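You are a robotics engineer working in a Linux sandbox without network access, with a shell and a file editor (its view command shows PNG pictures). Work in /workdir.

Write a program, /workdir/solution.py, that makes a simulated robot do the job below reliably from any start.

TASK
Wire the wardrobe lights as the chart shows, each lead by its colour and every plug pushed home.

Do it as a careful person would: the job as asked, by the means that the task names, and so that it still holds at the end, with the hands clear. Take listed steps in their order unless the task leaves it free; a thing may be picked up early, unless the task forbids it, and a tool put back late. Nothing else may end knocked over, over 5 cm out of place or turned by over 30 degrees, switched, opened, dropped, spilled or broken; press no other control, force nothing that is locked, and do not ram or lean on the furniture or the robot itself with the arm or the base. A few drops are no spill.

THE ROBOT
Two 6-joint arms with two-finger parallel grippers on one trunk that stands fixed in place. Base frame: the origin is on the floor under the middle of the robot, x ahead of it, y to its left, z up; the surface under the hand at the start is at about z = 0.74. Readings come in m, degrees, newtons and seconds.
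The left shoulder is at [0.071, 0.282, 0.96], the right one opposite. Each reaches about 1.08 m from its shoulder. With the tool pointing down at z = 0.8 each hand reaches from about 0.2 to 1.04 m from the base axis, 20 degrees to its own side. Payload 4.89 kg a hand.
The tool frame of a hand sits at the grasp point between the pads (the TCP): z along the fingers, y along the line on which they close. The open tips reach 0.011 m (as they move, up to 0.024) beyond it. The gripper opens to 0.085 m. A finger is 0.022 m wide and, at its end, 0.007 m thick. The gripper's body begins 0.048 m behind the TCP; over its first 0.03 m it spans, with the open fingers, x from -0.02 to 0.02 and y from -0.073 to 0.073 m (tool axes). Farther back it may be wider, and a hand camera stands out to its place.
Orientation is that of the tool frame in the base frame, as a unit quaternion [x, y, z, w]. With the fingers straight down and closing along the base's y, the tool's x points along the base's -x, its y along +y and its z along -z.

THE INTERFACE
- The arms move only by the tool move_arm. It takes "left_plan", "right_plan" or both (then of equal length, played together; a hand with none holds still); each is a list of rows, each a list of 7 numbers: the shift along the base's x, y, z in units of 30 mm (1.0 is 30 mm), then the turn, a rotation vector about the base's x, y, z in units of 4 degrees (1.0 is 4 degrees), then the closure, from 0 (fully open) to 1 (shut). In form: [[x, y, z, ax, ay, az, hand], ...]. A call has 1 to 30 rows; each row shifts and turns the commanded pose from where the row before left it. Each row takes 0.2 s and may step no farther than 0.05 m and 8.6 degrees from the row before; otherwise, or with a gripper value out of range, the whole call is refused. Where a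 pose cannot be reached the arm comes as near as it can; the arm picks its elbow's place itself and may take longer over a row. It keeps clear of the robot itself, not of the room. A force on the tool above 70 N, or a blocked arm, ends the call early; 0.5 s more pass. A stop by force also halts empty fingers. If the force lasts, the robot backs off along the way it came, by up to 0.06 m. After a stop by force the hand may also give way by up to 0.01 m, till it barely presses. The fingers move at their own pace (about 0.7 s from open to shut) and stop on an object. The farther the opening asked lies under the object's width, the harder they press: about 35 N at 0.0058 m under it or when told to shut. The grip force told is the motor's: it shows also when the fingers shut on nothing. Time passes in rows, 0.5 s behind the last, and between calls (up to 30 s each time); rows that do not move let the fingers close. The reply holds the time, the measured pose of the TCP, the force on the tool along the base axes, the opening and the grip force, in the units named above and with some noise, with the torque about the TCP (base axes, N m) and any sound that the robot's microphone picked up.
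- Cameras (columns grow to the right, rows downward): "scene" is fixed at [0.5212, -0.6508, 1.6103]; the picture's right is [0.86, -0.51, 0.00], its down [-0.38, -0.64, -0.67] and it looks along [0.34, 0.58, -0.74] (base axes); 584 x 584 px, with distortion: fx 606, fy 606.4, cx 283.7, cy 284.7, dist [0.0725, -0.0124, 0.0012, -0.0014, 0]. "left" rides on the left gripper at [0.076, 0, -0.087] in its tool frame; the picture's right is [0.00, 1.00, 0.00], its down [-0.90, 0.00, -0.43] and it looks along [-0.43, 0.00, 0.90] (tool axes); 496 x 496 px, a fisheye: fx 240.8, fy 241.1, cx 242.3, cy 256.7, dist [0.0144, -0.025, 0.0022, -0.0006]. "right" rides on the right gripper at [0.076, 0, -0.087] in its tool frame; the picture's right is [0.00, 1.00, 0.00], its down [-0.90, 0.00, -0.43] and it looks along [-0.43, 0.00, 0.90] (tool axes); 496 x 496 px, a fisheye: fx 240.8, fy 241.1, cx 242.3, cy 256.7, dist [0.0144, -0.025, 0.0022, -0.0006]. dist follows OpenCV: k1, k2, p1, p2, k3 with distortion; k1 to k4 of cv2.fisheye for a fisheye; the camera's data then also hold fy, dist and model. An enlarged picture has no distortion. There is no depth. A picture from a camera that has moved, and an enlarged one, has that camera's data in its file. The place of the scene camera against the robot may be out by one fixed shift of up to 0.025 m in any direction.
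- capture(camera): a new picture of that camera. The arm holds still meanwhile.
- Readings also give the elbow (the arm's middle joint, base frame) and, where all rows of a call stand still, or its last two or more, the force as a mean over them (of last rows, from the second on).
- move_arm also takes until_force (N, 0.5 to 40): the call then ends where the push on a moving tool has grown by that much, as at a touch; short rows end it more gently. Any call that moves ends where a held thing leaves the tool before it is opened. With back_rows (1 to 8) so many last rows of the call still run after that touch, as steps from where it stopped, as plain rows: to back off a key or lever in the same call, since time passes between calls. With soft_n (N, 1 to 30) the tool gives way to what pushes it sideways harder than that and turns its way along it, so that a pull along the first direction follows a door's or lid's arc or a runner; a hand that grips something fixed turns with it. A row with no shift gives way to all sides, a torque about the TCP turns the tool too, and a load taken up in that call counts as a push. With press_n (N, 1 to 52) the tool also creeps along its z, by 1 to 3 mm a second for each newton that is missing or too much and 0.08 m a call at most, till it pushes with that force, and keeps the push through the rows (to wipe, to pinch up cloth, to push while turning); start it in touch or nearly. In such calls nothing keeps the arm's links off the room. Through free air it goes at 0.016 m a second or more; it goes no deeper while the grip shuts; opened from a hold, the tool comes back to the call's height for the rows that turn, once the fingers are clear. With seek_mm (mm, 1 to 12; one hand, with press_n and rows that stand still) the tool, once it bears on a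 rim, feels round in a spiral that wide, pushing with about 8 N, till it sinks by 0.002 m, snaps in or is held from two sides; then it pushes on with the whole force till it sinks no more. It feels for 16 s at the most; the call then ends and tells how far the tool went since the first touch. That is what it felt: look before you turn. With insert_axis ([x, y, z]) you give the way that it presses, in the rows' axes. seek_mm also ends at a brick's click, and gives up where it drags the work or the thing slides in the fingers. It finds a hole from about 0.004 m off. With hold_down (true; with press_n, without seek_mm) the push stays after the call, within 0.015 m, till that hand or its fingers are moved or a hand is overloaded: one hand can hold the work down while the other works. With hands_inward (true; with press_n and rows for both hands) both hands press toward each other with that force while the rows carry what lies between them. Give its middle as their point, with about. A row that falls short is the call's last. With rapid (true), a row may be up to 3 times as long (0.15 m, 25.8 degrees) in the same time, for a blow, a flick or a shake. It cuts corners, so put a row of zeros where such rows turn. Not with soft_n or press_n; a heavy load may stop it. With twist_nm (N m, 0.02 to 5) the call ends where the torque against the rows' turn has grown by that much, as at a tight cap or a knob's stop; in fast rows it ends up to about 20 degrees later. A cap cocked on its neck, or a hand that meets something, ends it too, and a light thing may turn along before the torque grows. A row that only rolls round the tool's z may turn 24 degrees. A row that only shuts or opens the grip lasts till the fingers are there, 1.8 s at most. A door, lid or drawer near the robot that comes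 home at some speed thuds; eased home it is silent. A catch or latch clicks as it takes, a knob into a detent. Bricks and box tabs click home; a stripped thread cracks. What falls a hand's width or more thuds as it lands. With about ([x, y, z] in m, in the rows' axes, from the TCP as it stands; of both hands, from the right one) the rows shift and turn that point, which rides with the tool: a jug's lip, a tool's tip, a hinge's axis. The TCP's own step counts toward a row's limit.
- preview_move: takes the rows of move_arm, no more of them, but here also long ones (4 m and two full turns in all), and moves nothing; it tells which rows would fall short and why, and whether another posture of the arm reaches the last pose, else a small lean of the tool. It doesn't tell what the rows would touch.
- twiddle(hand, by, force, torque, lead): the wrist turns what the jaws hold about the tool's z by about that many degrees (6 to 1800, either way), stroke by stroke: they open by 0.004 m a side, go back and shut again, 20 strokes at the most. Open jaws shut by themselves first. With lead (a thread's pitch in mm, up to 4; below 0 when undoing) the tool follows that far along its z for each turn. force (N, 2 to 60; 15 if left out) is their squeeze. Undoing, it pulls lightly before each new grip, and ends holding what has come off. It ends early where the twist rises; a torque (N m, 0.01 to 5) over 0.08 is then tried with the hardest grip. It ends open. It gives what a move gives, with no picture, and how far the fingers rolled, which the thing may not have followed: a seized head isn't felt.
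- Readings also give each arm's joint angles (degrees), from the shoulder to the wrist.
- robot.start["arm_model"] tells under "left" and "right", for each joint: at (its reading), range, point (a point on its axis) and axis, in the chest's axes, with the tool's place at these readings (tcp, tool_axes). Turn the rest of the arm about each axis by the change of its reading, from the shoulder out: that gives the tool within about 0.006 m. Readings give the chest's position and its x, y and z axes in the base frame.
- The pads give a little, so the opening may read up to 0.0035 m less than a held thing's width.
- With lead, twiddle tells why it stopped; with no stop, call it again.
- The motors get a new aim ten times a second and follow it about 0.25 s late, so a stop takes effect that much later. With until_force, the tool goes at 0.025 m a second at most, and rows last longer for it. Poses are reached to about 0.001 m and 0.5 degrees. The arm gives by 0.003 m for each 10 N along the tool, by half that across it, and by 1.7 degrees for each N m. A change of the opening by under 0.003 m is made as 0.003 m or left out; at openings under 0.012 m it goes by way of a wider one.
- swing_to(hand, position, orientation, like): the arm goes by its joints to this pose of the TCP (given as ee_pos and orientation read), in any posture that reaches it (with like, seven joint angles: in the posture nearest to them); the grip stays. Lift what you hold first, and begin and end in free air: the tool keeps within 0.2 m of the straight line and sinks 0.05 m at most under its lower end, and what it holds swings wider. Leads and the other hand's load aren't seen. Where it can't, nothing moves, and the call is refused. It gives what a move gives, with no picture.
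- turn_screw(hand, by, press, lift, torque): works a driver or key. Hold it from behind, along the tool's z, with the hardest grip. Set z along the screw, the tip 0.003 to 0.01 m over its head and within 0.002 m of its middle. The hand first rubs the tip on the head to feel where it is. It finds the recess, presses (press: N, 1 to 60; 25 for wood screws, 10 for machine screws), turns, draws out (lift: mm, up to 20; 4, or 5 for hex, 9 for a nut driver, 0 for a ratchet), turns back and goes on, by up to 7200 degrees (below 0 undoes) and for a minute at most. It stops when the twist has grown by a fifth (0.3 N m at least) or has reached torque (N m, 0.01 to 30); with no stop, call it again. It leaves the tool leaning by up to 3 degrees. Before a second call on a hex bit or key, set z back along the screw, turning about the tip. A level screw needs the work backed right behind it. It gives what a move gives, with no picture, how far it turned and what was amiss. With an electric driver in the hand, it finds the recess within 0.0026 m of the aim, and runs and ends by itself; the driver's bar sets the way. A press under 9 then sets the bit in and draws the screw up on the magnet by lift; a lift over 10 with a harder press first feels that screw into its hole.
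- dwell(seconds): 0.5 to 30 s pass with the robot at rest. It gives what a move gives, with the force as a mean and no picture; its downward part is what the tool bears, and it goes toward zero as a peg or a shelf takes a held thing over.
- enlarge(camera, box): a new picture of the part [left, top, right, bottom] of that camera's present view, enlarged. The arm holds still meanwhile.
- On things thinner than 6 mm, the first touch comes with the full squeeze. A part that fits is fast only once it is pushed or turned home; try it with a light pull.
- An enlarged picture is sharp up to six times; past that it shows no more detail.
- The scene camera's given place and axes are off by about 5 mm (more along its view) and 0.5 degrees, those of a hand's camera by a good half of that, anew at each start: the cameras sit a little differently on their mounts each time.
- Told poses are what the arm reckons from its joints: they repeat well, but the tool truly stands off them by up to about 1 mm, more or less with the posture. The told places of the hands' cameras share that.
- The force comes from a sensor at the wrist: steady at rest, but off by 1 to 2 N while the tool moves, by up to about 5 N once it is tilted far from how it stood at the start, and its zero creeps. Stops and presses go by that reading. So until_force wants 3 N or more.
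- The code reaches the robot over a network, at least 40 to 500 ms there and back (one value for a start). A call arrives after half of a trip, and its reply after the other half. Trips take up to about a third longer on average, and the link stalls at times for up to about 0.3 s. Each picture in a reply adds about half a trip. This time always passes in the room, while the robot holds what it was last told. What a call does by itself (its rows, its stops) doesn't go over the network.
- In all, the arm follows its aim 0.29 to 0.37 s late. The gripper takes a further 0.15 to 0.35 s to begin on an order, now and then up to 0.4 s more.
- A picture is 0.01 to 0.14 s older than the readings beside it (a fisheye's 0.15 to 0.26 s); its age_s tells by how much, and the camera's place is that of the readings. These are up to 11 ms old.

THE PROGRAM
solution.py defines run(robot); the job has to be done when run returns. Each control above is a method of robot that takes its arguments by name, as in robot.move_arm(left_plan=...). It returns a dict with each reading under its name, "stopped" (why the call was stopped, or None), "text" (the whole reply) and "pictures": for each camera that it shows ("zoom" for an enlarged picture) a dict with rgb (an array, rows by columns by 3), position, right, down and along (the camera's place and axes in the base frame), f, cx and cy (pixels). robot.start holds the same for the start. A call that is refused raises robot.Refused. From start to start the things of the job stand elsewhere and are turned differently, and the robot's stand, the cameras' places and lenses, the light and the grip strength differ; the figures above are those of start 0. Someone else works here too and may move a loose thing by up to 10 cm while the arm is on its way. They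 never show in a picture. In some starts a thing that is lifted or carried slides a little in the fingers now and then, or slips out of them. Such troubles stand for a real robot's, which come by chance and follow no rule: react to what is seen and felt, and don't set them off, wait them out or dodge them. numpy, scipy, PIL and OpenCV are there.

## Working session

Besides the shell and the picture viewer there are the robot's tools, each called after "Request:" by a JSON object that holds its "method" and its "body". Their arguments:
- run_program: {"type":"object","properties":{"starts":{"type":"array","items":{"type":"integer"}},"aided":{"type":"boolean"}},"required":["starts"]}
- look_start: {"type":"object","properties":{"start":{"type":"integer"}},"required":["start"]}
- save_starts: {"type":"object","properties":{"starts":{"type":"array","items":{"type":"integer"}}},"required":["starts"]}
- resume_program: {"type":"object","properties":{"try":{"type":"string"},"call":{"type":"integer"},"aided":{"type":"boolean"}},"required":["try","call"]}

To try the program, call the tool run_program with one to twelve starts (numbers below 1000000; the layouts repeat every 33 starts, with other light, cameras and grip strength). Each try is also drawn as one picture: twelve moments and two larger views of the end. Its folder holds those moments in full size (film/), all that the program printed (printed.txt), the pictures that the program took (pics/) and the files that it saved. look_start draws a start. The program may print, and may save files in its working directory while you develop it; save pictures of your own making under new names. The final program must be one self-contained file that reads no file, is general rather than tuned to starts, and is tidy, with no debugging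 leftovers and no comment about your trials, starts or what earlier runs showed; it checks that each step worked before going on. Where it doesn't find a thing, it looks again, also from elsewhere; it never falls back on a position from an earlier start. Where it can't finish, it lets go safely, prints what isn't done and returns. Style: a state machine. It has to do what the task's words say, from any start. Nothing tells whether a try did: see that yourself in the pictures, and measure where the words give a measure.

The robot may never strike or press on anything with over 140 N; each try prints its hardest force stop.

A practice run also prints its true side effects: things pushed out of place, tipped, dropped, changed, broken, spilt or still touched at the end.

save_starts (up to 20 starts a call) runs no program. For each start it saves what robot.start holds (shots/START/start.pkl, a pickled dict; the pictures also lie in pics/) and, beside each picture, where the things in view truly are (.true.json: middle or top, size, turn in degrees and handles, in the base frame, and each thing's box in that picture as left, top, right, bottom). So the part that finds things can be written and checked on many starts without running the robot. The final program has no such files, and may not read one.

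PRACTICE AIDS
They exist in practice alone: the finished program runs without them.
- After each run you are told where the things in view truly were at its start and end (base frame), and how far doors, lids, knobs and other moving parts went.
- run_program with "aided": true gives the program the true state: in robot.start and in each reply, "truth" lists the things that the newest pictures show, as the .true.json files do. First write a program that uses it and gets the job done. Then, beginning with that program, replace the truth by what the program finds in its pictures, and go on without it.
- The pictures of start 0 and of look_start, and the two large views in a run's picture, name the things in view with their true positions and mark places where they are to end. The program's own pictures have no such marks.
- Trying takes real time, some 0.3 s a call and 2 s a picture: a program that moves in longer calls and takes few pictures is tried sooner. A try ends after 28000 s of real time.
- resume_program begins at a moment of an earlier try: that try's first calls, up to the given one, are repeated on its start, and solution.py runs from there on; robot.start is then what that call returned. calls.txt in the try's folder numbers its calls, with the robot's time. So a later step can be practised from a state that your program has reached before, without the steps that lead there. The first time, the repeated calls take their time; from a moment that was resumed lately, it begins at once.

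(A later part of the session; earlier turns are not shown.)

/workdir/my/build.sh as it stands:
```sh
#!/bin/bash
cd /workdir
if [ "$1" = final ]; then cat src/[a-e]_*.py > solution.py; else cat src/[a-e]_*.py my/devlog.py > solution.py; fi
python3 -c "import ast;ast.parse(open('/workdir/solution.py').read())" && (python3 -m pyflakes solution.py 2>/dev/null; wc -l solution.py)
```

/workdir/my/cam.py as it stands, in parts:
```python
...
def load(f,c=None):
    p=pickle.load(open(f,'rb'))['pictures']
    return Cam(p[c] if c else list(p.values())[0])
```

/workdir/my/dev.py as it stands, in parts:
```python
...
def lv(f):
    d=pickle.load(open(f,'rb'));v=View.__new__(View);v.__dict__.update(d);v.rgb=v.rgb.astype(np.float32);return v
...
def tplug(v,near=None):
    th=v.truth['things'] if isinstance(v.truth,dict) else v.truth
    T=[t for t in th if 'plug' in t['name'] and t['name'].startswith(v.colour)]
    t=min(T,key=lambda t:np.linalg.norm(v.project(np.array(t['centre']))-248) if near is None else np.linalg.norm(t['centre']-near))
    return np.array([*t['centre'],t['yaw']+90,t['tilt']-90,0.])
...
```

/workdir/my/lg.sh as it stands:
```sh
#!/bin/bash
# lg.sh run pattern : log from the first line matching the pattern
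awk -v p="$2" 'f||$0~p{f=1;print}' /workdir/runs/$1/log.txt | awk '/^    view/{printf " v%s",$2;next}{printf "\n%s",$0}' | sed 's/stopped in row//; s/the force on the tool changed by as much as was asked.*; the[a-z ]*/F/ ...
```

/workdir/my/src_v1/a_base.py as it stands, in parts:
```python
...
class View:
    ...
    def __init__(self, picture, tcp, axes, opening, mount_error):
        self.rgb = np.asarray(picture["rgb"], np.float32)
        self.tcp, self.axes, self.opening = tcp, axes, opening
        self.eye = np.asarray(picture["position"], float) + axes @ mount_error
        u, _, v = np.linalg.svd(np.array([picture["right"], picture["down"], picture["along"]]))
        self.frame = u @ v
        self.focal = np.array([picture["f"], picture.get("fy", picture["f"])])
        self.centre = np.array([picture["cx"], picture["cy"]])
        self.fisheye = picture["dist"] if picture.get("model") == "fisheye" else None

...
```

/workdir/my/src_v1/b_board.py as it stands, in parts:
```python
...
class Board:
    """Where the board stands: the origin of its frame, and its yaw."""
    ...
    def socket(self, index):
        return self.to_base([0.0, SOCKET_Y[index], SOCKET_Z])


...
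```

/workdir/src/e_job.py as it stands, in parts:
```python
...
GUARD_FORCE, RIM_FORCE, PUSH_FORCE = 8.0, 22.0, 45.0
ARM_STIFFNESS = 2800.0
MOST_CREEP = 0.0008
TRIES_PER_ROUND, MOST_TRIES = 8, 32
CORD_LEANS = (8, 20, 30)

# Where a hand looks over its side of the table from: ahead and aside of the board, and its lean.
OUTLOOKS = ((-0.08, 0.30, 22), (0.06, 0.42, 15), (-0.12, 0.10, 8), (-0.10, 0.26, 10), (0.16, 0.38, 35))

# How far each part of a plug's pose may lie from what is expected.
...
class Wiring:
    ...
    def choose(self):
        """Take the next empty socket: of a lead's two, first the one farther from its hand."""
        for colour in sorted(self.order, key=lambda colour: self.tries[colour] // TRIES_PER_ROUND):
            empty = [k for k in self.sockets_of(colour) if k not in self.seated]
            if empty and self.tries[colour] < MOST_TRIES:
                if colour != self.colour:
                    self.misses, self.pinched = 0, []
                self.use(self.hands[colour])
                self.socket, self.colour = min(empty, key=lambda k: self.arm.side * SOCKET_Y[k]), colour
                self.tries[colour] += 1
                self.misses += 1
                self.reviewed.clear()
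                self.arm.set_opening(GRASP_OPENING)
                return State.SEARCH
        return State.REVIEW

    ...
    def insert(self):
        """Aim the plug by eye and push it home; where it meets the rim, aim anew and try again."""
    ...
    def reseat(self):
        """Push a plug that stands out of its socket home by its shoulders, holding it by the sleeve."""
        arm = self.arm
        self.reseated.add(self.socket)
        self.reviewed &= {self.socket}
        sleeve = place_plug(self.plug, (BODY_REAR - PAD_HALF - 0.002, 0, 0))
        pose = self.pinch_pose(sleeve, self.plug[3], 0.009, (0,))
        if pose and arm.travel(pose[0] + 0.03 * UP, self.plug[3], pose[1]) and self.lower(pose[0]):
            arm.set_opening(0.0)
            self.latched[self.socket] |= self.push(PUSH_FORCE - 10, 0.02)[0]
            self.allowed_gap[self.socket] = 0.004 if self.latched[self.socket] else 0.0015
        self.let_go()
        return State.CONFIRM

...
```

```bash
cd /workdir && for s in 1055 1022; do echo "== $s"; my/lg.sh 020_start$s '^review' 130 150 | grep -v '^review\|FORCED'; done
```

```text
== 1055

confirm yellow s4 try2 t=740 call=354 v73
 fit 1 [-15.5 -24.6 30. ] [ 2.7 0. -2.8] 0.87 err [-0.1 -1.4 -1. ] -0 tilt 90
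reseat yellow s4 try3 t=742 call=356
 push False -13.3:3 -13.4:10 -13.1:15 -13.2:22 -13.3:29 -13.1:33 -13.1:38 -12.9:-1 [1.1 3.1 0.2]
confirm yellow s4 try3 t=767 call=370 v74
 fit 1 [-15.3 -24.2 30. ] [ 1.3 0. -3. ] 0.87 err [ 0. -1. -1.] -1 tilt 90
confirm blue s5 try6 t=769 call=372 v75
 fit 1 [-14.9 -70.2 30. ] [ 0.2 0. -0.4] 0.9 err [-0.9 -1. -1. ] 0 tilt 91
reseat blue s5 try7 t=771 call=374
 push False -13.2:6 -13.2:12 -13.2:20 -13.1:26 -13.2:29 -12.5:35 -12.4:42 -12.1:-2 [2.5 0.7 0.1]
confirm blue s5 try7 t=796 call=388 v76
 fit 1 [-14.8 -70.4 30. ] [0.5 0. 1.8] 0.89 err [-0.8 -1.2 -1. ] 1 tilt 91
confirm blue s6 try7 t=798 call=390 v77
 fit 1 [ -14.6 -152.8 30. ] [0.3 0. 1.6] 0.95 err [-1.2 -0.7 -1. ] -180 tilt 90
reseat blue s6 try8 t=800 call=392
 push False -12.2:3 -12.2:10 -12.2:17 -12.2:22 -12.2:29 -12.1:35 -11.9:-3 [ 3.1 -1.1 -0.1]
confirm blue s6 try8 t=823 call=405 v78
 fit 1 [ -14.8 -153.1 30. ] [0.1 0. 0.1] 0.99 err [-1.4 -0.9 -1. ] -180 tilt 90
confirm yellow s7 try3 t=825 call=407 v79
 fit 1 [ -14.6 -218.1 30. ] [ 0.9 0. -3.7] 0.91 err [-0.6 0.1 -1. ] -0 tilt 90
reseat yellow s7 try4 t=827 call=409
 push False -12.5:8 -12.0:12 -12.0:17 -12.1:24 -12.1:30 -11.7:35 -11.6:39 -11.4:-2 [ 2. 0.1 -0.1]
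confirm yellow s7 try4 t=851 call=423 v80
 fit 1 [ -14. -218.2 30. ] [ 0.7 0. -0.1] 0.91 err [-1.1 -1.1 -1. ] -0 tilt 90
confirm red s0 try2 t=857 call=426 v81
 fit 1 [-16.1 203.6 30. ] [-0.8 0. -2.3] 0.94 err [-0.1 0.8 -0. ] -1 tilt 92
reseat red s0 try3 t=861 call=428
 push False -14.5:7 -14.6:10 -14.5:16 -14.5:22 -14.5:29 -14.6:35 -14.5:42 -14.1:-5 [ 4.8 -0.9 -0.7]
confirm red s0 try3 t=885 call=442 v82
 fit 1 [-15.7 204.1 30. ] [-0.7 0. 1. ] 0.88 err [ 0.3 1.3 -1. ] 0 tilt 91
confirm red s1 try3 t=887 call=444 v83
 fit 1 [-15. 133.6 30. ] [-0.4 0. -2.2] 0.91 err [ 0.5 0.8 -1. ] -0 tilt 91
reseat red s1 try4 t=889 call=446
 push False -13.9:5 -13.8:10 -13.8:17 -13.8:25 -13.9:27 -13.8:33 -13.7:39 -13.5:-1 [1. 0.5 0. ]
confirm red s1 try4 t=913 call=460 v84
 fit 1 [-14.9 133.4 30. ] [-0.1 0. 1.6] 0.9 err [ 0.6 0.6 -1. ] -0 tilt 90
confirm black s2 try2 t=915 call=462 v85
 fit 1 [-14.9 83.5 30. ] [-0.9 0. -0. ] 0.91 err [ 0.2 0.7 -1. ] 0 tilt 90
reseat black s2 try3 t=917 call=464
 push True -11.9:7 -11.9:13 -11.8:19 -12.3:22 -10.4:24 -8.4:24 -7.2:27 -6.4:30 -5.2:33 -3.9:36 -3.9:-2 [ 2. -0.6 -0.2]
confirm black s2 try3 t=946 call=481 v86
 fit 1 [-15.2 83.4 30. ] [-0.4 0. 0.1] 0.85 err [-0.1 0.5 -0. ] -0 tilt 92
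confirm black s3 try3 t=948 call=483 v87
 fit 1 [-14.7 25.4 30. ] [-0.1 0. -0.8] 0.87 err [ 0.1 0.6 -1. ] -0 tilt 90
reseat black s3 try4 t=950 call=485
 push False -12.7:6 -12.7:11 -12.7:17 -12.7:20 -12.8:28 -12.8:34 -12.7:39 -12.4:-1 [ 0.7 -0.8 -0.3]
confirm black s3 try4 t=975 call=499 v88
 fit 1 [-14.6 25.5 30. ] [-0.2 0. 1.6] 0.99 err [ 0.1 0.7 -1. ] -0 tilt 90
confirm red s0 try4 t=977 call=501 v89
 fit 1 [-15.7 203.8 30. ] [-0.5 0. 3.5] 0.88 err [ 0.3 1. -1. ] 0 tilt 91
confirm red s1 try4 t=980 call=503 v90
 fit 1 [-14.9 133.8 30. ] [-0.1 0. 1.4] 0.91 err [ 0.5 0.9 -1. ] -0 tilt 90
confirm black s2 try4 t=982 call=505 v91
 fit 1 [-15.1 83.3 30. ] [-0.4 0. -0.2] 0.88 err [ 0. 0.5 -0. ] -0 tilt 92
confirm yellow s4 try4 t=988 call=508 v92
 fit 1 [-15.4 -24.4 30. ] [ 0.9 0. -2.2] 0.87 err [-0.1 -1.2 -1. ] -0 tilt 90
confirm blue s5 try8 t=993 call=510 v93
 fit 1 [-15.1 -70.4 30. ] [ 0.4 0. -0.4] 0.88 err [-1.1 -1.2 -1. ] 0 tilt 91
confirm blue s6 try8 t=995 call=512 v94
 fit 1 [ -14.1 -152.9 30. ] [0.4 0. 1.9] 0.92 err [-0.7 -0.8 -1. ] -180 tilt 90
confirm yellow s7 try4 t=997 call=514 v95
 fit 1 [ -14.8 -218.6 30. ] [ 0.3 0. -3. ] 0.86 err [-1.9 -1.4 -1. ] -1 tilt 90
finish yellow s7 try4 t=999 call=516
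real 1324 clock 1002.8
== 1022

confirm red s0 try2 t=737 call=374 v80
 fit 1 [-14.7 202.6 30. ] [ 0. 0. -0.4] 0.91 err [-0. -0.1 0.6] 0 tilt 90
reseat red s0 try3 t=738 call=376
 push False -12.6:5 -12.6:11 -12.6:18 -12.6:23 -12.5:28 -12.6:34 -12.6:40 -12.5:-6 [ 5.7 -1.2 0.1]
confirm red s0 try3 t=761 call=390 v81
 fit 1 [-14.9 201.6 30. ] [ 3. 0. -0.7] 0.91 err [ 0.8 -0. 0.6] 0 tilt 91
confirm red s1 try3 t=763 call=392 v82
 fit 1 [-14.5 132.7 30. ] [ 0.3 0. -1.3] 0.93 err [-0. 0. 0.6] 0 tilt 90
reseat red s1 try4 t=765 call=394
 push False -12.9:4 -12.9:9 -12.9:17 -13.0:22 -12.9:29 -12.8:31 -12.6:38 -12.4:-2 [ 2. -1.9 0. ]
confirm red s1 try4 t=788 call=408 v83
 fit 1 [-14.8 132.9 30. ] [ 0. 0. -0.9] 0.95 err [-0.3 0.3 0.6] 0 tilt 90
confirm black s2 try2 t=790 call=410 v84
 fit 1 [-15.2 82.6 30. ] [0.4 0. 0.7] 0.97 err [ 0.2 -0.1 1.6] 0 tilt 93
reseat black s2 try3 t=792 call=412
 push False -13.0:6 -12.8:11 -12.8:19 -12.9:24 -12.8:30 -12.7:33 -12.8:40 -12.6:-1 [ 1.3 0.8 -0.1]
confirm black s2 try3 t=815 call=426 v85
 fit 1 [-14.8 82.5 30. ] [0.7 0. 0.6] 0.91 err [ 0.6 -0.1 1.6] 1 tilt 93
confirm black s3 try3 t=817 call=428 v86
 fit 1 [-14.4 24.7 30. ] [0.4 0. 0.4] 0.94 err [-0.1 0.1 0.6] 0 tilt 91
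reseat black s3 try4 t=818 call=430
 push False -12.1:6 -12.2:12 -12.2:18 -12.2:24 -12.2:28 -12.2:33 -12.1:39 -11.9:-0 [ 0.2 0.7 -0.2]
confirm black s3 try4 t=842 call=444 v87
 fit 1 [-14.5 24.6 30. ] [ 0.1 0. -1.8] 0.94 err [-0.2 -0. 0.6] 0 tilt 90
confirm yellow s4 try3 t=848 call=447 v88
 fit 1 [-14.3 -21.2 30. ] [-0.3 0. -1.6] 0.97 err [-0.1 1.2 0.6] -0 tilt 90
reseat yellow s4 try4 t=853 call=449
 push False -12.6:6 -12.6:12 -12.7:18 -12.6:24 -12.6:27 -12.7:34 -12.6:40 -12.2:-0 [ 0.1 -3. -0.1]
confirm yellow s4 try4 t=877 call=463 v89
 fit 1 [-14.3 -20.7 30. ] [-1.3 0. -1.1] 0.97 err [-0.1 1.6 0.6] -0 tilt 90
confirm blue s5 try5 t=879 call=465 v90
 fit 1 [-14.3 -68. 30. ] [-0.8 0. -2.1] 0.96 err [-0.2 1.3 0.6] -1 tilt 90
reseat blue s5 try6 t=880 call=467
 push False -12.5:6 -12.5:13 -12.6:20 -12.6:25 -12.5:31 -12.3:38 -12.1:-4 [ 4. -0.8 0.2]
confirm blue s5 try6 t=903 call=480 v91
 fit 1 [-14.3 -67.6 30. ] [-0.9 0. 3.3] 0.98 err [0.7 1.8 0.6] 0 tilt 90
confirm blue s6 try6 t=905 call=482 v92
 fit 1 [ -14.1 -151. 30. ] [-0.6 0. -1.9] 0.94 err [-0.2 1.3 0.6] -1 tilt 90
reseat blue s6 try7 t=907 call=484
 push False -12.7:5 -12.7:12 -12.6:16 -12.7:23 -12.2:28 -12.0:34 -11.9:41 -11.7:-4 [3.8 0. 0. ]
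confirm blue s6 try7 t=930 call=498 v93
 fit 1 [ -14.3 -150.6 30. ] [-1.7 0. 2.9] 0.98 err [0.6 1.7 0.6] 0 tilt 90
confirm yellow s7 try4 t=932 call=500 v94
 fit 1 [ -14. -216.4 30. ] [-0.6 0. -2.9] 0.93 err [-0.3 0.9 0.6] -1 tilt 91
reseat yellow s7 try5 t=934 call=502
 push False -12.5:5 -12.4:12 -12.4:18 -12.4:25 -12.4:30 -12.1:36 -11.9:-2 [ 2.5 -0.6 0.6]
confirm yellow s7 try5 t=955 call=515 v95
 fit 1 [ -14. -215.8 30. ] [-1.5 0. -1.8] 0.98 err [0.8 1.6 0.6] -1 tilt 90
confirm yellow s4 try5 t=957 call=517 v96
 fit 1 [-14.3 -20.7 30. ] [-1.1 0. 2.7] 0.99 err [-0.1 1.6 0.6] -0 tilt 90
confirm blue s5 try7 t=960 call=519 v97
 fit 1 [-14.5 -67.7 30. ] [-1.1 0. 2.8] 1.0 err [0.6 1.6 0.6] -0 tilt 91
confirm blue s6 try7 t=961 call=521 v98
 fit 1 [ -14.5 -150.8 30. ] [-1.7 0. 2.7] 0.98 err [0.5 1.6 0.6] 0 tilt 90
confirm red s0 try4 t=967 call=524 v99
 fit 1 [-15. 202.1 30. ] [ 2.8 0. -1.4] 0.88 err [0.7 0.5 0.6] -0 tilt 91
confirm red s1 try4 t=971 call=526 v100
 fit 1 [-14.6 132.8 30. ] [ 0. 0. -1.4] 0.92 err [-0.1 0.2 0.6] 0 tilt 90
confirm black s2 try4 t=973 call=528 v101
 fit 1 [-14.9 82.5 30. ] [ 0.3 0. -3.2] 0.95 err [ 0.5 -0.1 1.6] 0 tilt 93
confirm black s3 try4 t=974 call=530 v102
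 fit 1 [-14.5 24.7 30. ] [ 0.1 0. -2.1] 0.95 err [-0.2 0.1 0.6] 0 tilt 90
finish black s3 try4 t=976 call=532
real 1272 clock 980.6
```

```bash
cd /workdir && python3 - <<'E'
import sys;sys.path.insert(0,'my')
exec(open('my/dev.py').read())
for r in sorted(glob.glob('runs/020_*')):
    per={}
    for f in sorted(glob.glob(r+'/v*_confirm.pkl')):
        v=lv(f)
        if not v.truth: continue
        b=Board(*v.board);t=tplug(v,b.socket(v.socket))
        face=round((b.origin[0]-0.01)/0.05)*0.05+0.01
        per.setdefault(v.socket,[]).append(round((face-0.014-t[0])*1000,1))
    print(r);[print('  ',k,per[k]) for k in sorted(per)]
E
grep -c "^reseat" runs/020_*/log.txt; grep -c "^unplug" runs/020_*/log.txt; for s in 1055 1036 1037 1003 1004 1022; do awk '/^review/{f=1} f&&/STOP|TEXT/' runs/020_start$s/log.txt; done
```

```text
runs/020_start1003
   0 [np.float64(0.0), np.float64(0.0), np.float64(0.0), np.float64(0.0)]
   1 [np.float64(0.0), np.float64(0.0), np.float64(0.0), np.float64(0.0)]
   2 [np.float64(1.0), np.float64(1.0), np.float64(1.0), np.float64(1.0)]
   3 [np.float64(1.0), np.float64(1.0), np.float64(1.0), np.float64(1.0)]
   4 [np.float64(0.0), np.float64(0.0), np.float64(0.0), np.float64(0.0)]
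   5 [np.float64(0.0), np.float64(0.0), np.float64(1.0), np.float64(1.0)]
   6 [np.float64(1.0), np.float64(1.0), np.float64(0.0), np.float64(0.0)]
   7 [np.float64(0.0), np.float64(0.0), np.float64(1.0)]
runs/020_start1004
   0 [np.float64(0.0), np.float64(0.0), np.float64(0.0), np.float64(0.0)]
   1 [np.float64(0.0), np.float64(0.0), np.float64(0.0), np.float64(0.0)]
   2 [np.float64(0.0), np.float64(0.0), np.float64(0.0), np.float64(0.0)]
   3 [np.float64(0.0), np.float64(0.0), np.float64(0.0)]
   4 [np.float64(0.0), np.float64(0.0), np.float64(0.0), np.float64(0.0)]
   5 [np.float64(1.0), np.float64(1.0), np.float64(1.0), np.float64(1.0)]
   6 [np.float64(1.0), np.float64(1.0), np.float64(0.0), np.float64(0.0)]
   7 [np.float64(0.0), np.float64(0.0), np.float64(0.0), np.float64(0.0)]
runs/020_start1022
   0 [np.float64(0.0), np.float64(0.0), np.float64(1.0), np.float64(1.0)]
   1 [np.float64(0.0), np.float64(0.0), np.float64(0.0), np.float64(0.0)]
   2 [np.float64(1.0), np.float64(1.0), np.float64(1.0), np.float64(1.0)]
   3 [np.float64(0.0), np.float64(0.0), np.float64(0.0), np.float64(0.0)]
   4 [np.float64(0.0), np.float64(0.0), np.float64(0.0), np.float64(0.0)]
   5 [np.float64(0.0), np.float64(0.0), np.float64(1.0), np.float64(1.0)]
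   6 [np.float64(0.0), np.float64(0.0), np.float64(1.0), np.float64(1.0)]
   7 [np.float64(0.0), np.float64(0.0), np.float64(1.0)]
runs/020_start1036
   0 [np.float64(0.0), np.float64(0.0), np.float64(0.0), np.float64(0.0)]
   1 [np.float64(0.0), np.float64(0.0), np.float64(0.0), np.float64(0.0)]
   2 [np.float64(0.0), np.float64(0.0), np.float64(0.0), np.float64(0.0)]
   3 [np.float64(0.0), np.float64(0.0), np.float64(1.0)]
   4 [np.float64(0.0), np.float64(0.0), np.float64(0.0), np.float64(0.0)]
   5 [np.float64(0.0), np.float64(0.0), np.float64(1.0), np.float64(1.0)]
   6 [np.float64(0.0), np.float64(0.0), np.float64(0.0), np.float64(0.0)]
   7 [np.float64(0.0), np.float64(0.0), np.float64(0.0), np.float64(0.0)]
runs/020_start1037
   0 [np.float64(0.0), np.float64(0.0), np.float64(0.0), np.float64(0.0)]
   1 [np.float64(0.0), np.float64(0.0), np.float64(0.0), np.float64(0.0)]
   2 [np.float64(0.0), np.float64(0.0), np.float64(0.0), np.float64(0.0)]
   3 [np.float64(0.0), np.float64(0.0), np.float64(0.0)]
   4 [np.float64(0.0), np.float64(0.0), np.float64(0.0), np.float64(0.0)]
   5 [np.float64(0.0), np.float64(0.0), np.float64(0.0), np.float64(0.0)]
   6 [np.float64(0.0), np.float64(0.0), np.float64(0.0), np.float64(0.0)]
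   7 [np.float64(0.0), np.float64(0.0), np.float64(0.0), np.float64(0.0)]
runs/020_start1055
   0 [np.float64(0.0), np.float64(0.0), np.float64(0.0), np.float64(0.0)]
   1 [np.float64(0.0), np.float64(0.0), np.float64(0.0), np.float64(0.0)]
   2 [np.float64(0.0), np.float64(0.0), np.float64(0.0), np.float64(0.0)]
   3 [np.float64(0.0), np.float64(0.0), np.float64(0.0)]
   4 [np.float64(0.0), np.float64(1.0), np.float64(1.0), np.float64(1.0)]
   5 [np.float64(0.0), np.float64(0.0), np.float64(0.0), np.float64(0.0)]
   6 [np.float64(0.0), np.float64(0.0), np.float64(0.0), np.float64(0.0)]
   7 [np.float64(0.0), np.float64(1.0), np.float64(0.0), np.float64(0.0)]
runs/020_start1003/log.txt:8
runs/020_start1004/log.txt:8
runs/020_start1022/log.txt:8
runs/020_start1036/log.txt:8
runs/020_start1037/log.txt:8
runs/020_start1055/log.txt:8
runs/020_start1003/log.txt:0
runs/020_start1004/log.txt:0
runs/020_start1022/log.txt:0
runs/020_start1036/log.txt:0
runs/020_start1037/log.txt:0
runs/020_start1055/log.txt:0
```

```bash
cd /workdir && python3 - <<'E'
p='src/e_job.py';s=open(p).read()
def rep(a,b):
    global s
    assert s.count(a)==1,a
    s=s.replace(a,b)
rep("        self.reviewed &= {self.socket}\n","        self.reviewed.clear()\n")
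rep("""ARM_STIFFNESS = 2800.0
MOST_CREEP = 0.0008
""","""ARM_STIFFNESS = 2800.0
""")
rep("""CORD_LEANS = (8, 20, 30)
""","""CORD_LEANS = (8, 20, 30)

# How far a seated plug may have been tugged out before it is pushed home again.
MOST_CREEP = 0.0008
""")
open(p,'w').write(s)
E
my/build.sh final && cp solution.py my/final_v2.py && diff my/final_v1.py solution.py; grep -nE "open\(|pickle|truth|_log|imwrite" solution.py
```

```text
1387 solution.py
810a811,813
> # How far a seated plug may have been tugged out before it is pushed home again.
> MOST_CREEP = 0.0008
> 
856c859
<         self.allowed_gap = {}
---
>         self.latched, self.allowed_gap = {}, {}
1257a1261
>                 self.latched[self.socket] = snapped
1308a1313
>         just_pushed = self.socket not in self.seated
1322c1327,1328
<             self.allowed_gap[self.socket] = max(gap + 0.001, 0.002)
---
>             if just_pushed:
>                 self.allowed_gap[self.socket] = gap + MOST_CREEP
1333a1340
>         self.reviewed.clear()
1338,1339c1345,1346
<             latched = self.push(PUSH_FORCE - 10, 0.02)[0] or self.allowed_gap[self.socket] > 0
<             self.allowed_gap[self.socket] = 0.004 if latched else 0.0015
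---
>             self.latched[self.socket] |= self.push(PUSH_FORCE - 10, 0.02)[0]
>             self.allowed_gap[self.socket] = 0.004 if self.latched[self.socket] else 0.0015
```

Request:
{"method": "run_program", "body": {"starts": [1088,1121,1069,1070,1056,1057,1059,1062,1064,1072,1076,1085]}}

```text
start 1088: the program ran to its end; ended at 748 s after 381 calls; force stops 0; side effects: none; picture: runs/021_start1088/film.png
truly, at the start (base frame, m): red lead middle [0.805, 0.359, 0.743]; red plug middle [0.908, 0.44, 0.746], turned -85.0 degrees; red plug middle [0.922, 0.297, 0.746], turned -85.0 degrees; black lead middle [0.555, 0.308, 0.742]; black plug middle [0.64, 0.409, 0.746], turned -73.0 degrees; black plug middle [0.681, 0.271, 0.746], turned -73.0 degrees; yellow lead middle [0.787, -0.366, 0.743]; yellow plug middle [0.911, -0.312, 0.746], turned -99.0 degrees; yellow plug middle [0.881, -0.452, 0.746], turned -98.0 degrees; blue lead middle [0.777, -0.335, 0.744]; blue plug middle [0.89, -0.269, 0.746], turned -93.0 degrees; blue plug middle [0.884, -0.413, 0.746], turned -94.0 degrees
truly, at the end (base frame, m): red lead middle [0.635, 0.167, 0.754]; red plug middle [0.746, 0.205, 0.77], turned -90.0 degrees; red plug middle [0.746, 0.135, 0.77], turned -90.0 degrees; black lead middle [0.636, 0.052, 0.754]; black plug middle [0.746, 0.085, 0.77], turned -90.0 degrees; black plug middle [0.746, 0.027, 0.77], turned -90.0 degrees; yellow lead middle [0.663, -0.161, 0.754]; yellow plug middle [0.745, -0.021, 0.77], turned -87.0 degrees; yellow plug middle [0.745, -0.216, 0.77], turned -88.0 degrees; blue lead middle [0.649, -0.131, 0.765]; blue plug middle [0.746, -0.15, 0.77], turned 90.0 degrees; blue plug middle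 [0.746, -0.067, 0.77], turned 149.0 degrees
All eight plugs are home.

start 1121: the program ran to its end; ended at 627 s after 339 calls; force stops 0; side effects: none; picture: runs/021_start1121/film.png
truly, at the start (base frame, m): red lead middle [0.805, 0.359, 0.743]; red plug middle [0.908, 0.44, 0.746], turned -85.0 degrees; red plug middle [0.922, 0.297, 0.746], turned -85.0 degrees; black lead middle [0.555, 0.308, 0.742]; black plug middle [0.64, 0.409, 0.746], turned -73.0 degrees; black plug middle [0.681, 0.271, 0.746], turned -73.0 degrees; yellow lead middle [0.787, -0.366, 0.743]; yellow plug middle [0.911, -0.312, 0.746], turned -99.0 degrees; yellow plug middle [0.881, -0.452, 0.746], turned -98.0 degrees; blue lead middle [0.777, -0.335, 0.744]; blue plug middle [0.89, -0.269, 0.746], turned -93.0 degrees; blue plug middle [0.884, -0.413, 0.746], turned -94.0 degrees
truly, at the end (base frame, m): red lead middle [0.635, 0.167, 0.754]; red plug middle [0.746, 0.205, 0.77], turned -90.0 degrees; red plug middle [0.746, 0.135, 0.77], turned -90.0 degrees; black lead middle [0.636, 0.052, 0.754]; black plug middle [0.746, 0.085, 0.77], turned -90.0 degrees; black plug middle [0.746, 0.027, 0.77], turned -90.0 degrees; yellow lead middle [0.656, -0.097, 0.754]; yellow plug middle [0.746, -0.02, 0.77], turned -90.0 degrees; yellow plug middle [0.746, -0.215, 0.77], turned -91.0 degrees; blue lead middle [0.655, -0.129, 0.768]; blue plug middle [0.746, -0.15, 0.77], turned 90.0 degrees; blue plug middle [0.746, -0.067, 0.77], turned 90.0 degrees
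All eight plugs are home.

start 1069: the program ran to its end; ended at 719 s after 343 calls; force stops 0; side effects: none; picture: runs/021_start1069/film.png
truly, at the start (base frame, m): red lead middle [0.826, 0.357, 0.743]; red plug middle [0.958, 0.361, 0.746], turned -122.0 degrees; red plug middle [0.883, 0.238, 0.746], turned -122.0 degrees; black lead middle [0.605, 0.276, 0.743]; black plug middle [0.662, 0.386, 0.746], turned -55.0 degrees; black plug middle [0.744, 0.268, 0.746], turned -56.0 degrees; yellow lead middle [0.473, -0.347, 0.739]; yellow plug middle [0.586, -0.279, 0.746], turned -92.0 degrees; yellow plug middle [0.581, -0.423, 0.746], turned -92.0 degrees; blue lead middle [0.803, -0.427, 0.743]; blue plug middle [0.874, -0.316, 0.746], turned -66.0 degrees; blue plug middle [0.933, -0.448, 0.746], turned -66.0 degrees
truly, at the end (base frame, m): red lead middle [0.585, 0.172, 0.754]; red plug middle [0.696, 0.205, 0.77], turned -90.0 degrees; red plug middle [0.696, 0.135, 0.77], turned -90.0 degrees; black lead middle [0.586, 0.067, 0.754]; black plug middle [0.696, 0.085, 0.77], turned -90.0 degrees; black plug middle [0.696, 0.027, 0.77], turned -90.0 degrees; yellow lead middle [0.591, -0.117, 0.753]; yellow plug middle [0.696, -0.02, 0.77], turned -90.0 degrees; yellow plug middle [0.696, -0.215, 0.77], turned -90.0 degrees; blue lead middle [0.585, -0.106, 0.755]; blue plug middle [0.696, -0.067, 0.77], turned -90.0 degrees; blue plug middle [0.696, -0.15, 0.77], turned -90.0 degrees
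All eight plugs are home.

start 1070: the program ran to its end; ended at 873 s after 418 calls; force stops 0; side effects: none; picture: runs/021_start1070/film.png
truly, at the start (base frame, m): red lead middle [0.8, 0.421, 0.743]; red plug middle [0.902, 0.503, 0.746], turned -84.0 degrees; red plug middle [0.919, 0.36, 0.746], turned -87.0 degrees; black lead middle [0.682, 0.38, 0.743]; black plug middle [0.738, 0.499, 0.746], turned -58.0 degrees; black plug middle [0.814, 0.376, 0.747], turned -59.0 degrees; yellow lead middle [0.639, -0.114, 0.743]; yellow plug middle [0.764, -0.07, 0.746], turned -104.0 degrees; yellow plug middle [0.73, -0.21, 0.746], turned -104.0 degrees; blue lead middle [0.932, -0.218, 0.743]; blue plug middle [1.064, -0.218, 0.746], turned -123.0 degrees; blue plug middle [0.985, -0.339, 0.746], turned -123.0 degrees
truly, at the end (base frame, m): red lead middle [0.685, 0.268, 0.754]; red plug middle [0.795, 0.305, 0.77], turned -90.0 degrees; red plug middle [0.796, 0.235, 0.77], turned -90.0 degrees; black lead middle [0.686, 0.153, 0.754]; black plug middle [0.796, 0.185, 0.77], turned -90.0 degrees; black plug middle [0.796, 0.127, 0.77], turned -90.0 degrees; yellow lead middle [0.691, -0.017, 0.753]; yellow plug middle [0.796, 0.08, 0.77], turned -90.0 degrees; yellow plug middle [0.796, -0.115, 0.77], turned -90.0 degrees; blue lead middle [0.685, -0.006, 0.755]; blue plug middle [0.796, 0.033, 0.77], turned -90.0 degrees; blue plug middle [0.796, -0.05, 0.77], turned -90.0 degrees
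All eight plugs are home.

start 1056: the program ran to its end; ended at 629 s after 321 calls; force stops 0; side effects: none; picture: runs/021_start1056/film.png
truly, at the start (base frame, m): red lead middle [0.796, 0.483, 0.743]; red plug middle [0.888, 0.577, 0.746], turned -78.0 degrees; red plug middle [0.919, 0.437, 0.746], turned -78.0 degrees; black lead middle [0.668, 0.406, 0.743]; black plug middle [0.787, 0.463, 0.747], turned -98.0 degrees; black plug middle [0.768, 0.32, 0.746], turned -98.0 degrees; yellow lead middle [0.592, -0.195, 0.741]; yellow plug middle [0.717, -0.152, 0.746], turned -104.0 degrees; yellow plug middle [0.682, -0.292, 0.746], turned -104.0 degrees; blue lead middle [0.871, -0.404, 0.743]; blue plug middle [0.951, -0.3, 0.746], turned -71.0 degrees; blue plug middle [0.999, -0.436, 0.746], turned -71.0 degrees
truly, at the end (base frame, m): red lead middle [0.685, 0.217, 0.754]; red plug middle [0.796, 0.255, 0.77], turned -90.0 degrees; red plug middle [0.796, 0.185, 0.77], turned -90.0 degrees; black lead middle [0.685, 0.107, 0.754]; black plug middle [0.796, 0.135, 0.77], turned -90.0 degrees; black plug middle [0.796, 0.077, 0.77], turned -90.0 degrees; yellow lead middle [0.691, -0.067, 0.753]; yellow plug middle [0.796, 0.03, 0.77], turned -90.0 degrees; yellow plug middle [0.796, -0.165, 0.77], turned -90.0 degrees; blue lead middle [0.685, -0.056, 0.755]; blue plug middle [0.796, -0.017, 0.77], turned -90.0 degrees; blue plug middle [0.796, -0.1, 0.77], turned -90.0 degrees
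All eight plugs are home.

start 1057: the program ran to its end; ended at 657 s after 327 calls; force stops 0; side effects: none; picture: runs/021_start1057/film.png
truly, at the start (base frame, m): red lead middle [0.823, 0.366, 0.743]; red plug middle [0.92, 0.448, 0.746], turned -80.0 degrees; red plug middle [0.946, 0.307, 0.746], turned -80.0 degrees; black lead middle [0.604, 0.366, 0.743]; black plug middle [0.718, 0.432, 0.746], turned -93.0 degrees; black plug middle [0.71, 0.288, 0.746], turned -93.0 degrees; yellow lead middle [0.579, -0.318, 0.743]; yellow plug middle [0.632, -0.197, 0.746], turned -57.0 degrees; yellow plug middle [0.711, -0.317, 0.746], turned -57.0 degrees; blue lead middle [0.922, -0.415, 0.743]; blue plug middle [0.976, -0.295, 0.746], turned -57.0 degrees; blue plug middle [1.054, -0.415, 0.746], turned -57.0 degrees
truly, at the end (base frame, m): red lead middle [0.634, 0.226, 0.754]; red plug middle [0.746, 0.255, 0.77], turned -90.0 degrees; red plug middle [0.746, 0.185, 0.77], turned -90.0 degrees; black lead middle [0.636, 0.102, 0.754]; black plug middle [0.746, 0.135, 0.77], turned -90.0 degrees; black plug middle [0.746, 0.077, 0.77], turned -90.0 degrees; yellow lead middle [0.641, -0.067, 0.753]; yellow plug middle [0.746, 0.03, 0.77], turned -90.0 degrees; yellow plug middle [0.746, -0.165, 0.77], turned -90.0 degrees; blue lead middle [0.635, -0.056, 0.755]; blue plug middle [0.746, -0.017, 0.77], turned -90.0 degrees; blue plug middle [0.746, -0.1, 0.77], turned -90.0 degrees
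All eight plugs are home.

start 1059: the program ran to its end; ended at 698 s after 325 calls; force stops 0; side effects: none; picture: runs/021_start1059/film.png
truly, at the start (base frame, m): red lead middle [0.977, 0.336, 0.743]; red plug middle [1.085, 0.411, 0.746], turned -88.0 degrees; red plug middle [1.089, 0.267, 0.746], turned -88.0 degrees; black lead middle [0.674, 0.35, 0.743]; black plug middle [0.8, 0.388, 0.746], turned -106.0 degrees; black plug middle [0.76, 0.249, 0.746], turned -106.0 degrees; yellow lead middle [0.674, -0.258, 0.743]; yellow plug middle [0.761, -0.159, 0.746], turned -75.0 degrees; yellow plug middle [0.799, -0.298, 0.746], turned -74.0 degrees; blue lead middle [0.878, -0.434, 0.743]; blue plug middle [0.957, -0.328, 0.746], turned -70.0 degrees; blue plug middle [1.007, -0.463, 0.746], turned -70.0 degrees
truly, at the end (base frame, m): red lead middle [0.735, 0.167, 0.754]; red plug middle [0.846, 0.205, 0.77], turned -90.0 degrees; red plug middle [0.846, 0.135, 0.77], turned -90.0 degrees; black lead middle [0.735, 0.053, 0.754]; black plug middle [0.846, 0.085, 0.77], turned -91.0 degrees; black plug middle [0.846, 0.027, 0.77], turned -90.0 degrees; yellow lead middle [0.741, -0.117, 0.753]; yellow plug middle [0.846, -0.02, 0.77], turned -90.0 degrees; yellow plug middle [0.846, -0.215, 0.77], turned -91.0 degrees; blue lead middle [0.735, -0.106, 0.754]; blue plug middle [0.846, -0.067, 0.77], turned -90.0 degrees; blue plug middle [0.846, -0.15, 0.77], turned -90.0 degrees
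All eight plugs are home.

start 1062: the program ran to its end; ended at 614 s after 320 calls; force stops 0; side effects: none; picture: runs/021_start1062/film.png
truly, at the start (base frame, m): red lead middle [0.909, 0.374, 0.743]; red plug middle [1.036, 0.411, 0.746], turned -107.0 degrees; red plug middle [0.994, 0.273, 0.746], turned -107.0 degrees; black lead middle [0.704, 0.16, 0.743]; black plug middle [0.78, 0.268, 0.746], turned -68.0 degrees; black plug middle [0.834, 0.134, 0.746], turned -68.0 degrees; yellow lead middle [0.642, -0.271, 0.741]; yellow plug middle [0.772, -0.25, 0.746], turned -114.0 degrees; yellow plug middle [0.713, -0.382, 0.746], turned -114.0 degrees; blue lead middle [0.979, -0.373, 0.743]; blue plug middle [1.107, -0.335, 0.746], turned -106.0 degrees; blue plug middle [1.063, -0.472, 0.746], turned -107.0 degrees
truly, at the end (base frame, m): red lead middle [0.735, 0.117, 0.754]; red plug middle [0.846, 0.155, 0.77], turned -90.0 degrees; red plug middle [0.846, 0.085, 0.77], turned -90.0 degrees; black lead middle [0.736, 0.002, 0.754]; black plug middle [0.846, 0.035, 0.77], turned -90.0 degrees; black plug middle [0.846, -0.023, 0.77], turned -90.0 degrees; yellow lead middle [0.741, -0.167, 0.753]; yellow plug middle [0.846, -0.07, 0.77], turned -90.0 degrees; yellow plug middle [0.846, -0.265, 0.77], turned -90.0 degrees; blue lead middle [0.735, -0.156, 0.755]; blue plug middle [0.846, -0.117, 0.77], turned -90.0 degrees; blue plug middle [0.846, -0.2, 0.77], turned -90.0 degrees
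All eight plugs are home.

start 1064: the program ran to its end; ended at 657 s after 337 calls; force stops 0; side effects: none; picture: runs/021_start1064/film.png
truly, at the start (base frame, m): red lead middle [0.932, 0.271, 0.743]; red plug middle [1.044, 0.308, 0.746], turned -96.0 degrees; red plug middle [1.028, 0.165, 0.746], turned -96.0 degrees; black lead middle [0.674, 0.292, 0.743]; black plug middle [0.793, 0.348, 0.746], turned -98.0 degrees; black plug middle [0.773, 0.205, 0.746], turned -98.0 degrees; yellow lead middle [0.716, -0.353, 0.744]; yellow plug middle [0.765, -0.231, 0.746], turned -55.0 degrees; yellow plug middle [0.849, -0.349, 0.747], turned -55.0 degrees; blue lead middle [0.843, -0.384, 0.743]; blue plug middle [0.965, -0.336, 0.746], turned -102.0 degrees; blue plug middle [0.936, -0.477, 0.746], turned -102.0 degrees
truly, at the end (base frame, m): red lead middle [0.688, 0.143, 0.754]; red plug middle [0.796, 0.155, 0.77], turned -90.0 degrees; red plug middle [0.796, 0.085, 0.77], turned -90.0 degrees; black lead middle [0.686, 0.002, 0.754]; black plug middle [0.796, 0.035, 0.77], turned -90.0 degrees; black plug middle [0.796, -0.023, 0.77], turned -90.0 degrees; yellow lead middle [0.693, -0.169, 0.753]; yellow plug middle [0.796, -0.07, 0.77], turned -90.0 degrees; yellow plug middle [0.796, -0.265, 0.77], turned -90.0 degrees; blue lead middle [0.685, -0.156, 0.754]; blue plug middle [0.796, -0.117, 0.77], turned -90.0 degrees; blue plug middle [0.796, -0.2, 0.77], turned -90.0 degrees
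All eight plugs are home.

start 1072: the program ran to its end; ended at 626 s after 321 calls; force stops 0; side effects: none; picture: runs/021_start1072/film.png
truly, at the start (base frame, m): red lead middle [0.859, 0.219, 0.743]; red plug middle [0.888, 0.281, 0.746], turned -51.0 degrees; red plug middle [0.979, 0.169, 0.746], turned -51.0 degrees; black lead middle [0.587, 0.29, 0.741]; black plug middle [0.67, 0.393, 0.746], turned -72.0 degrees; black plug middle [0.714, 0.256, 0.746], turned -72.0 degrees; yellow lead middle [0.663, -0.412, 0.743]; yellow plug middle [0.783, -0.356, 0.746], turned -98.0 degrees; yellow plug middle [0.763, -0.499, 0.746], turned -98.0 degrees; blue lead middle [0.892, -0.388, 0.743]; blue plug middle [1.022, -0.362, 0.746], turned -112.0 degrees; blue plug middle [0.968, -0.496, 0.746], turned -112.0 degrees
truly, at the end (base frame, m): red lead middle [0.733, 0.163, 0.754]; red plug middle [0.796, 0.155, 0.77], turned -90.0 degrees; red plug middle [0.796, 0.085, 0.77], turned -90.0 degrees; black lead middle [0.685, 0.003, 0.754]; black plug middle [0.796, 0.035, 0.77], turned -91.0 degrees; black plug middle [0.796, -0.023, 0.77], turned -90.0 degrees; yellow lead middle [0.691, -0.167, 0.753]; yellow plug middle [0.796, -0.07, 0.77], turned -90.0 degrees; yellow plug middle [0.796, -0.265, 0.77], turned -91.0 degrees; blue lead middle [0.685, -0.156, 0.755]; blue plug middle [0.796, -0.117, 0.77], turned -90.0 degrees; blue plug middle [0.796, -0.2, 0.77], turned -90.0 degrees
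All eight plugs are home.

start 1076: the program ran to its end; ended at 807 s after 342 calls; force stops 0; side effects: none; picture: runs/021_start1076/film.png
truly, at the start (base frame, m): red lead middle [0.813, 0.479, 0.743]; red plug middle [0.889, 0.557, 0.746], turned -76.0 degrees; red plug middle [0.925, 0.417, 0.746], turned -76.0 degrees; black lead middle [0.66, 0.481, 0.743]; black plug middle [0.775, 0.546, 0.747], turned -94.0 degrees; black plug middle [0.766, 0.402, 0.746], turned -94.0 degrees; yellow lead middle [0.803, -0.32, 0.743]; yellow plug middle [0.844, -0.194, 0.746], turned -52.0 degrees; yellow plug middle [0.933, -0.307, 0.746], turned -53.0 degrees; blue lead middle [0.872, -0.298, 0.744]; blue plug middle [0.932, -0.18, 0.746], turned -61.0 degrees; blue plug middle [1.003, -0.305, 0.746], turned -58.0 degrees
truly, at the end (base frame, m): red lead middle [0.701, 0.281, 0.755]; red plug middle [0.796, 0.305, 0.77], turned -90.0 degrees; red plug middle [0.796, 0.235, 0.77], turned -90.0 degrees; black lead middle [0.685, 0.154, 0.754]; black plug middle [0.796, 0.185, 0.77], turned -90.0 degrees; black plug middle [0.796, 0.127, 0.77], turned -90.0 degrees; yellow lead middle [0.691, -0.018, 0.753]; yellow plug middle [0.796, 0.08, 0.77], turned -90.0 degrees; yellow plug middle [0.796, -0.115, 0.77], turned -90.0 degrees; blue lead middle [0.685, -0.005, 0.755]; blue plug middle [0.796, 0.033, 0.77], turned -91.0 degrees; blue plug middle [0.796, -0.05, 0.77], turned -90.0 degrees
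All eight plugs are home.

start 1085: the program ran to its end; ended at 650 s after 327 calls; force stops 0; side effects: none; picture: runs/021_start1085/film.png
truly, at the start (base frame, m): red lead middle [0.724, 0.511, 0.743]; red plug middle [0.813, 0.607, 0.746], turned -76.0 degrees; red plug middle [0.848, 0.468, 0.746], turned -76.0 degrees; black lead middle [0.49, 0.406, 0.741]; black plug middle [0.609, 0.462, 0.746], turned -98.0 degrees; black plug middle [0.59, 0.32, 0.746], turned -97.0 degrees; yellow lead middle [0.498, -0.144, 0.742]; yellow plug middle [0.614, -0.081, 0.746], turned -95.0 degrees; yellow plug middle [0.603, -0.224, 0.746], turned -95.0 degrees; blue lead middle [0.933, -0.206, 0.743]; blue plug middle [1.071, -0.17, 0.746], turned -116.0 degrees; blue plug middle [1.007, -0.299, 0.746], turned -116.0 degrees
truly, at the end (base frame, m): red lead middle [0.585, 0.267, 0.754]; red plug middle [0.696, 0.305, 0.77], turned -90.0 degrees; red plug middle [0.696, 0.235, 0.77], turned -90.0 degrees; black lead middle [0.585, 0.152, 0.753]; black plug middle [0.696, 0.185, 0.769], turned -90.0 degrees; black plug middle [0.695, 0.127, 0.769], turned -90.0 degrees; yellow lead middle [0.591, -0.017, 0.753]; yellow plug middle [0.696, 0.08, 0.77], turned -90.0 degrees; yellow plug middle [0.696, -0.115, 0.77], turned -90.0 degrees; blue lead middle [0.586, -0.03, 0.754]; blue plug middle [0.696, 0.033, 0.77], turned -90.0 degrees; blue plug middle [0.695, -0.05, 0.769], turned -90.0 degrees
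All eight plugs are home.
```

```bash
cd /workdir && python3 - <<'E'
import cv2,numpy as np,json,glob,os
def views(run):
    for f in sorted(glob.glob(f'runs/{run}/pics/*_zoom.json')):
        yield f,json.load(open(f))
def rect(f,j,P,label,S=10):
    im=cv2.imread(f[:-4]+'png');R=np.array([j['right'],j['down'],j['along']]); e=np.array(j['position'])
    xs=np.linspace(0.012,-0.040,52*S); ys=np.linspace(0.01,-0.01,20*S)
    G=np.stack(np.meshgrid(xs,ys,indexing='ij'),-1); Q=np.concatenate([G,np.zeros(G.shape[:2]+(1,))],-1)+P
    q=(Q-e)@R.T; u=q[...,:2]/q[...,2:]*j['f']+[j['cx'],j['cy']]
    o=cv2.remap(im,u[...,0].astype('f'),u[...,1].astype('f'),cv2.INTER_CUBIC)
    cv2.putText(o,label,(3,o.shape[0]-8),0,0.5,(255,255,255),1); return o
Y=np.array([0.205,0.135,0.085,0.027,-0.02,-0.067,-0.15,-0.215])
rows=[[],[]]
for k,y in enumerate(Y):
    L=[(f,j) for f,j in views('021_start1088') if np.linalg.norm(np.array(j['position'])-[0.726,y,0.98])<0.012]
    print(k,[os.path.basename(f)[:3] for f,_ in L])
    for r,(f,j) in zip(rows,(L[0],L[-1])): r.append(rect(f,j,[0.76,y,0.7765],f's{k} pic {os.path.basename(f)[:3]}'))
cv2.imwrite('my/gap_1088.png',np.vstack([np.hstack(r) for r in rows]))
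ims=[]
for r in sorted(glob.glob('runs/021_*')):
    im=cv2.imread(r+'/film.png')[600:,120:520].copy();cv2.putText(im,r[-4:],(5,25),0,0.8,(0,255,255),2);ims.append(im)
cv2.imwrite('my/ends_021.png',np.vstack([np.hstack(ims[i*4:i*4+4]) for i in range(3)]))
E
```

```text
0 ['302', '422']
1 ['270', '424']
2 ['110', '427']
3 ['071', '429']
4 ['163', '413']
5 ['377', '415']
6 ['411', '417']
7 ['199', '419']
```

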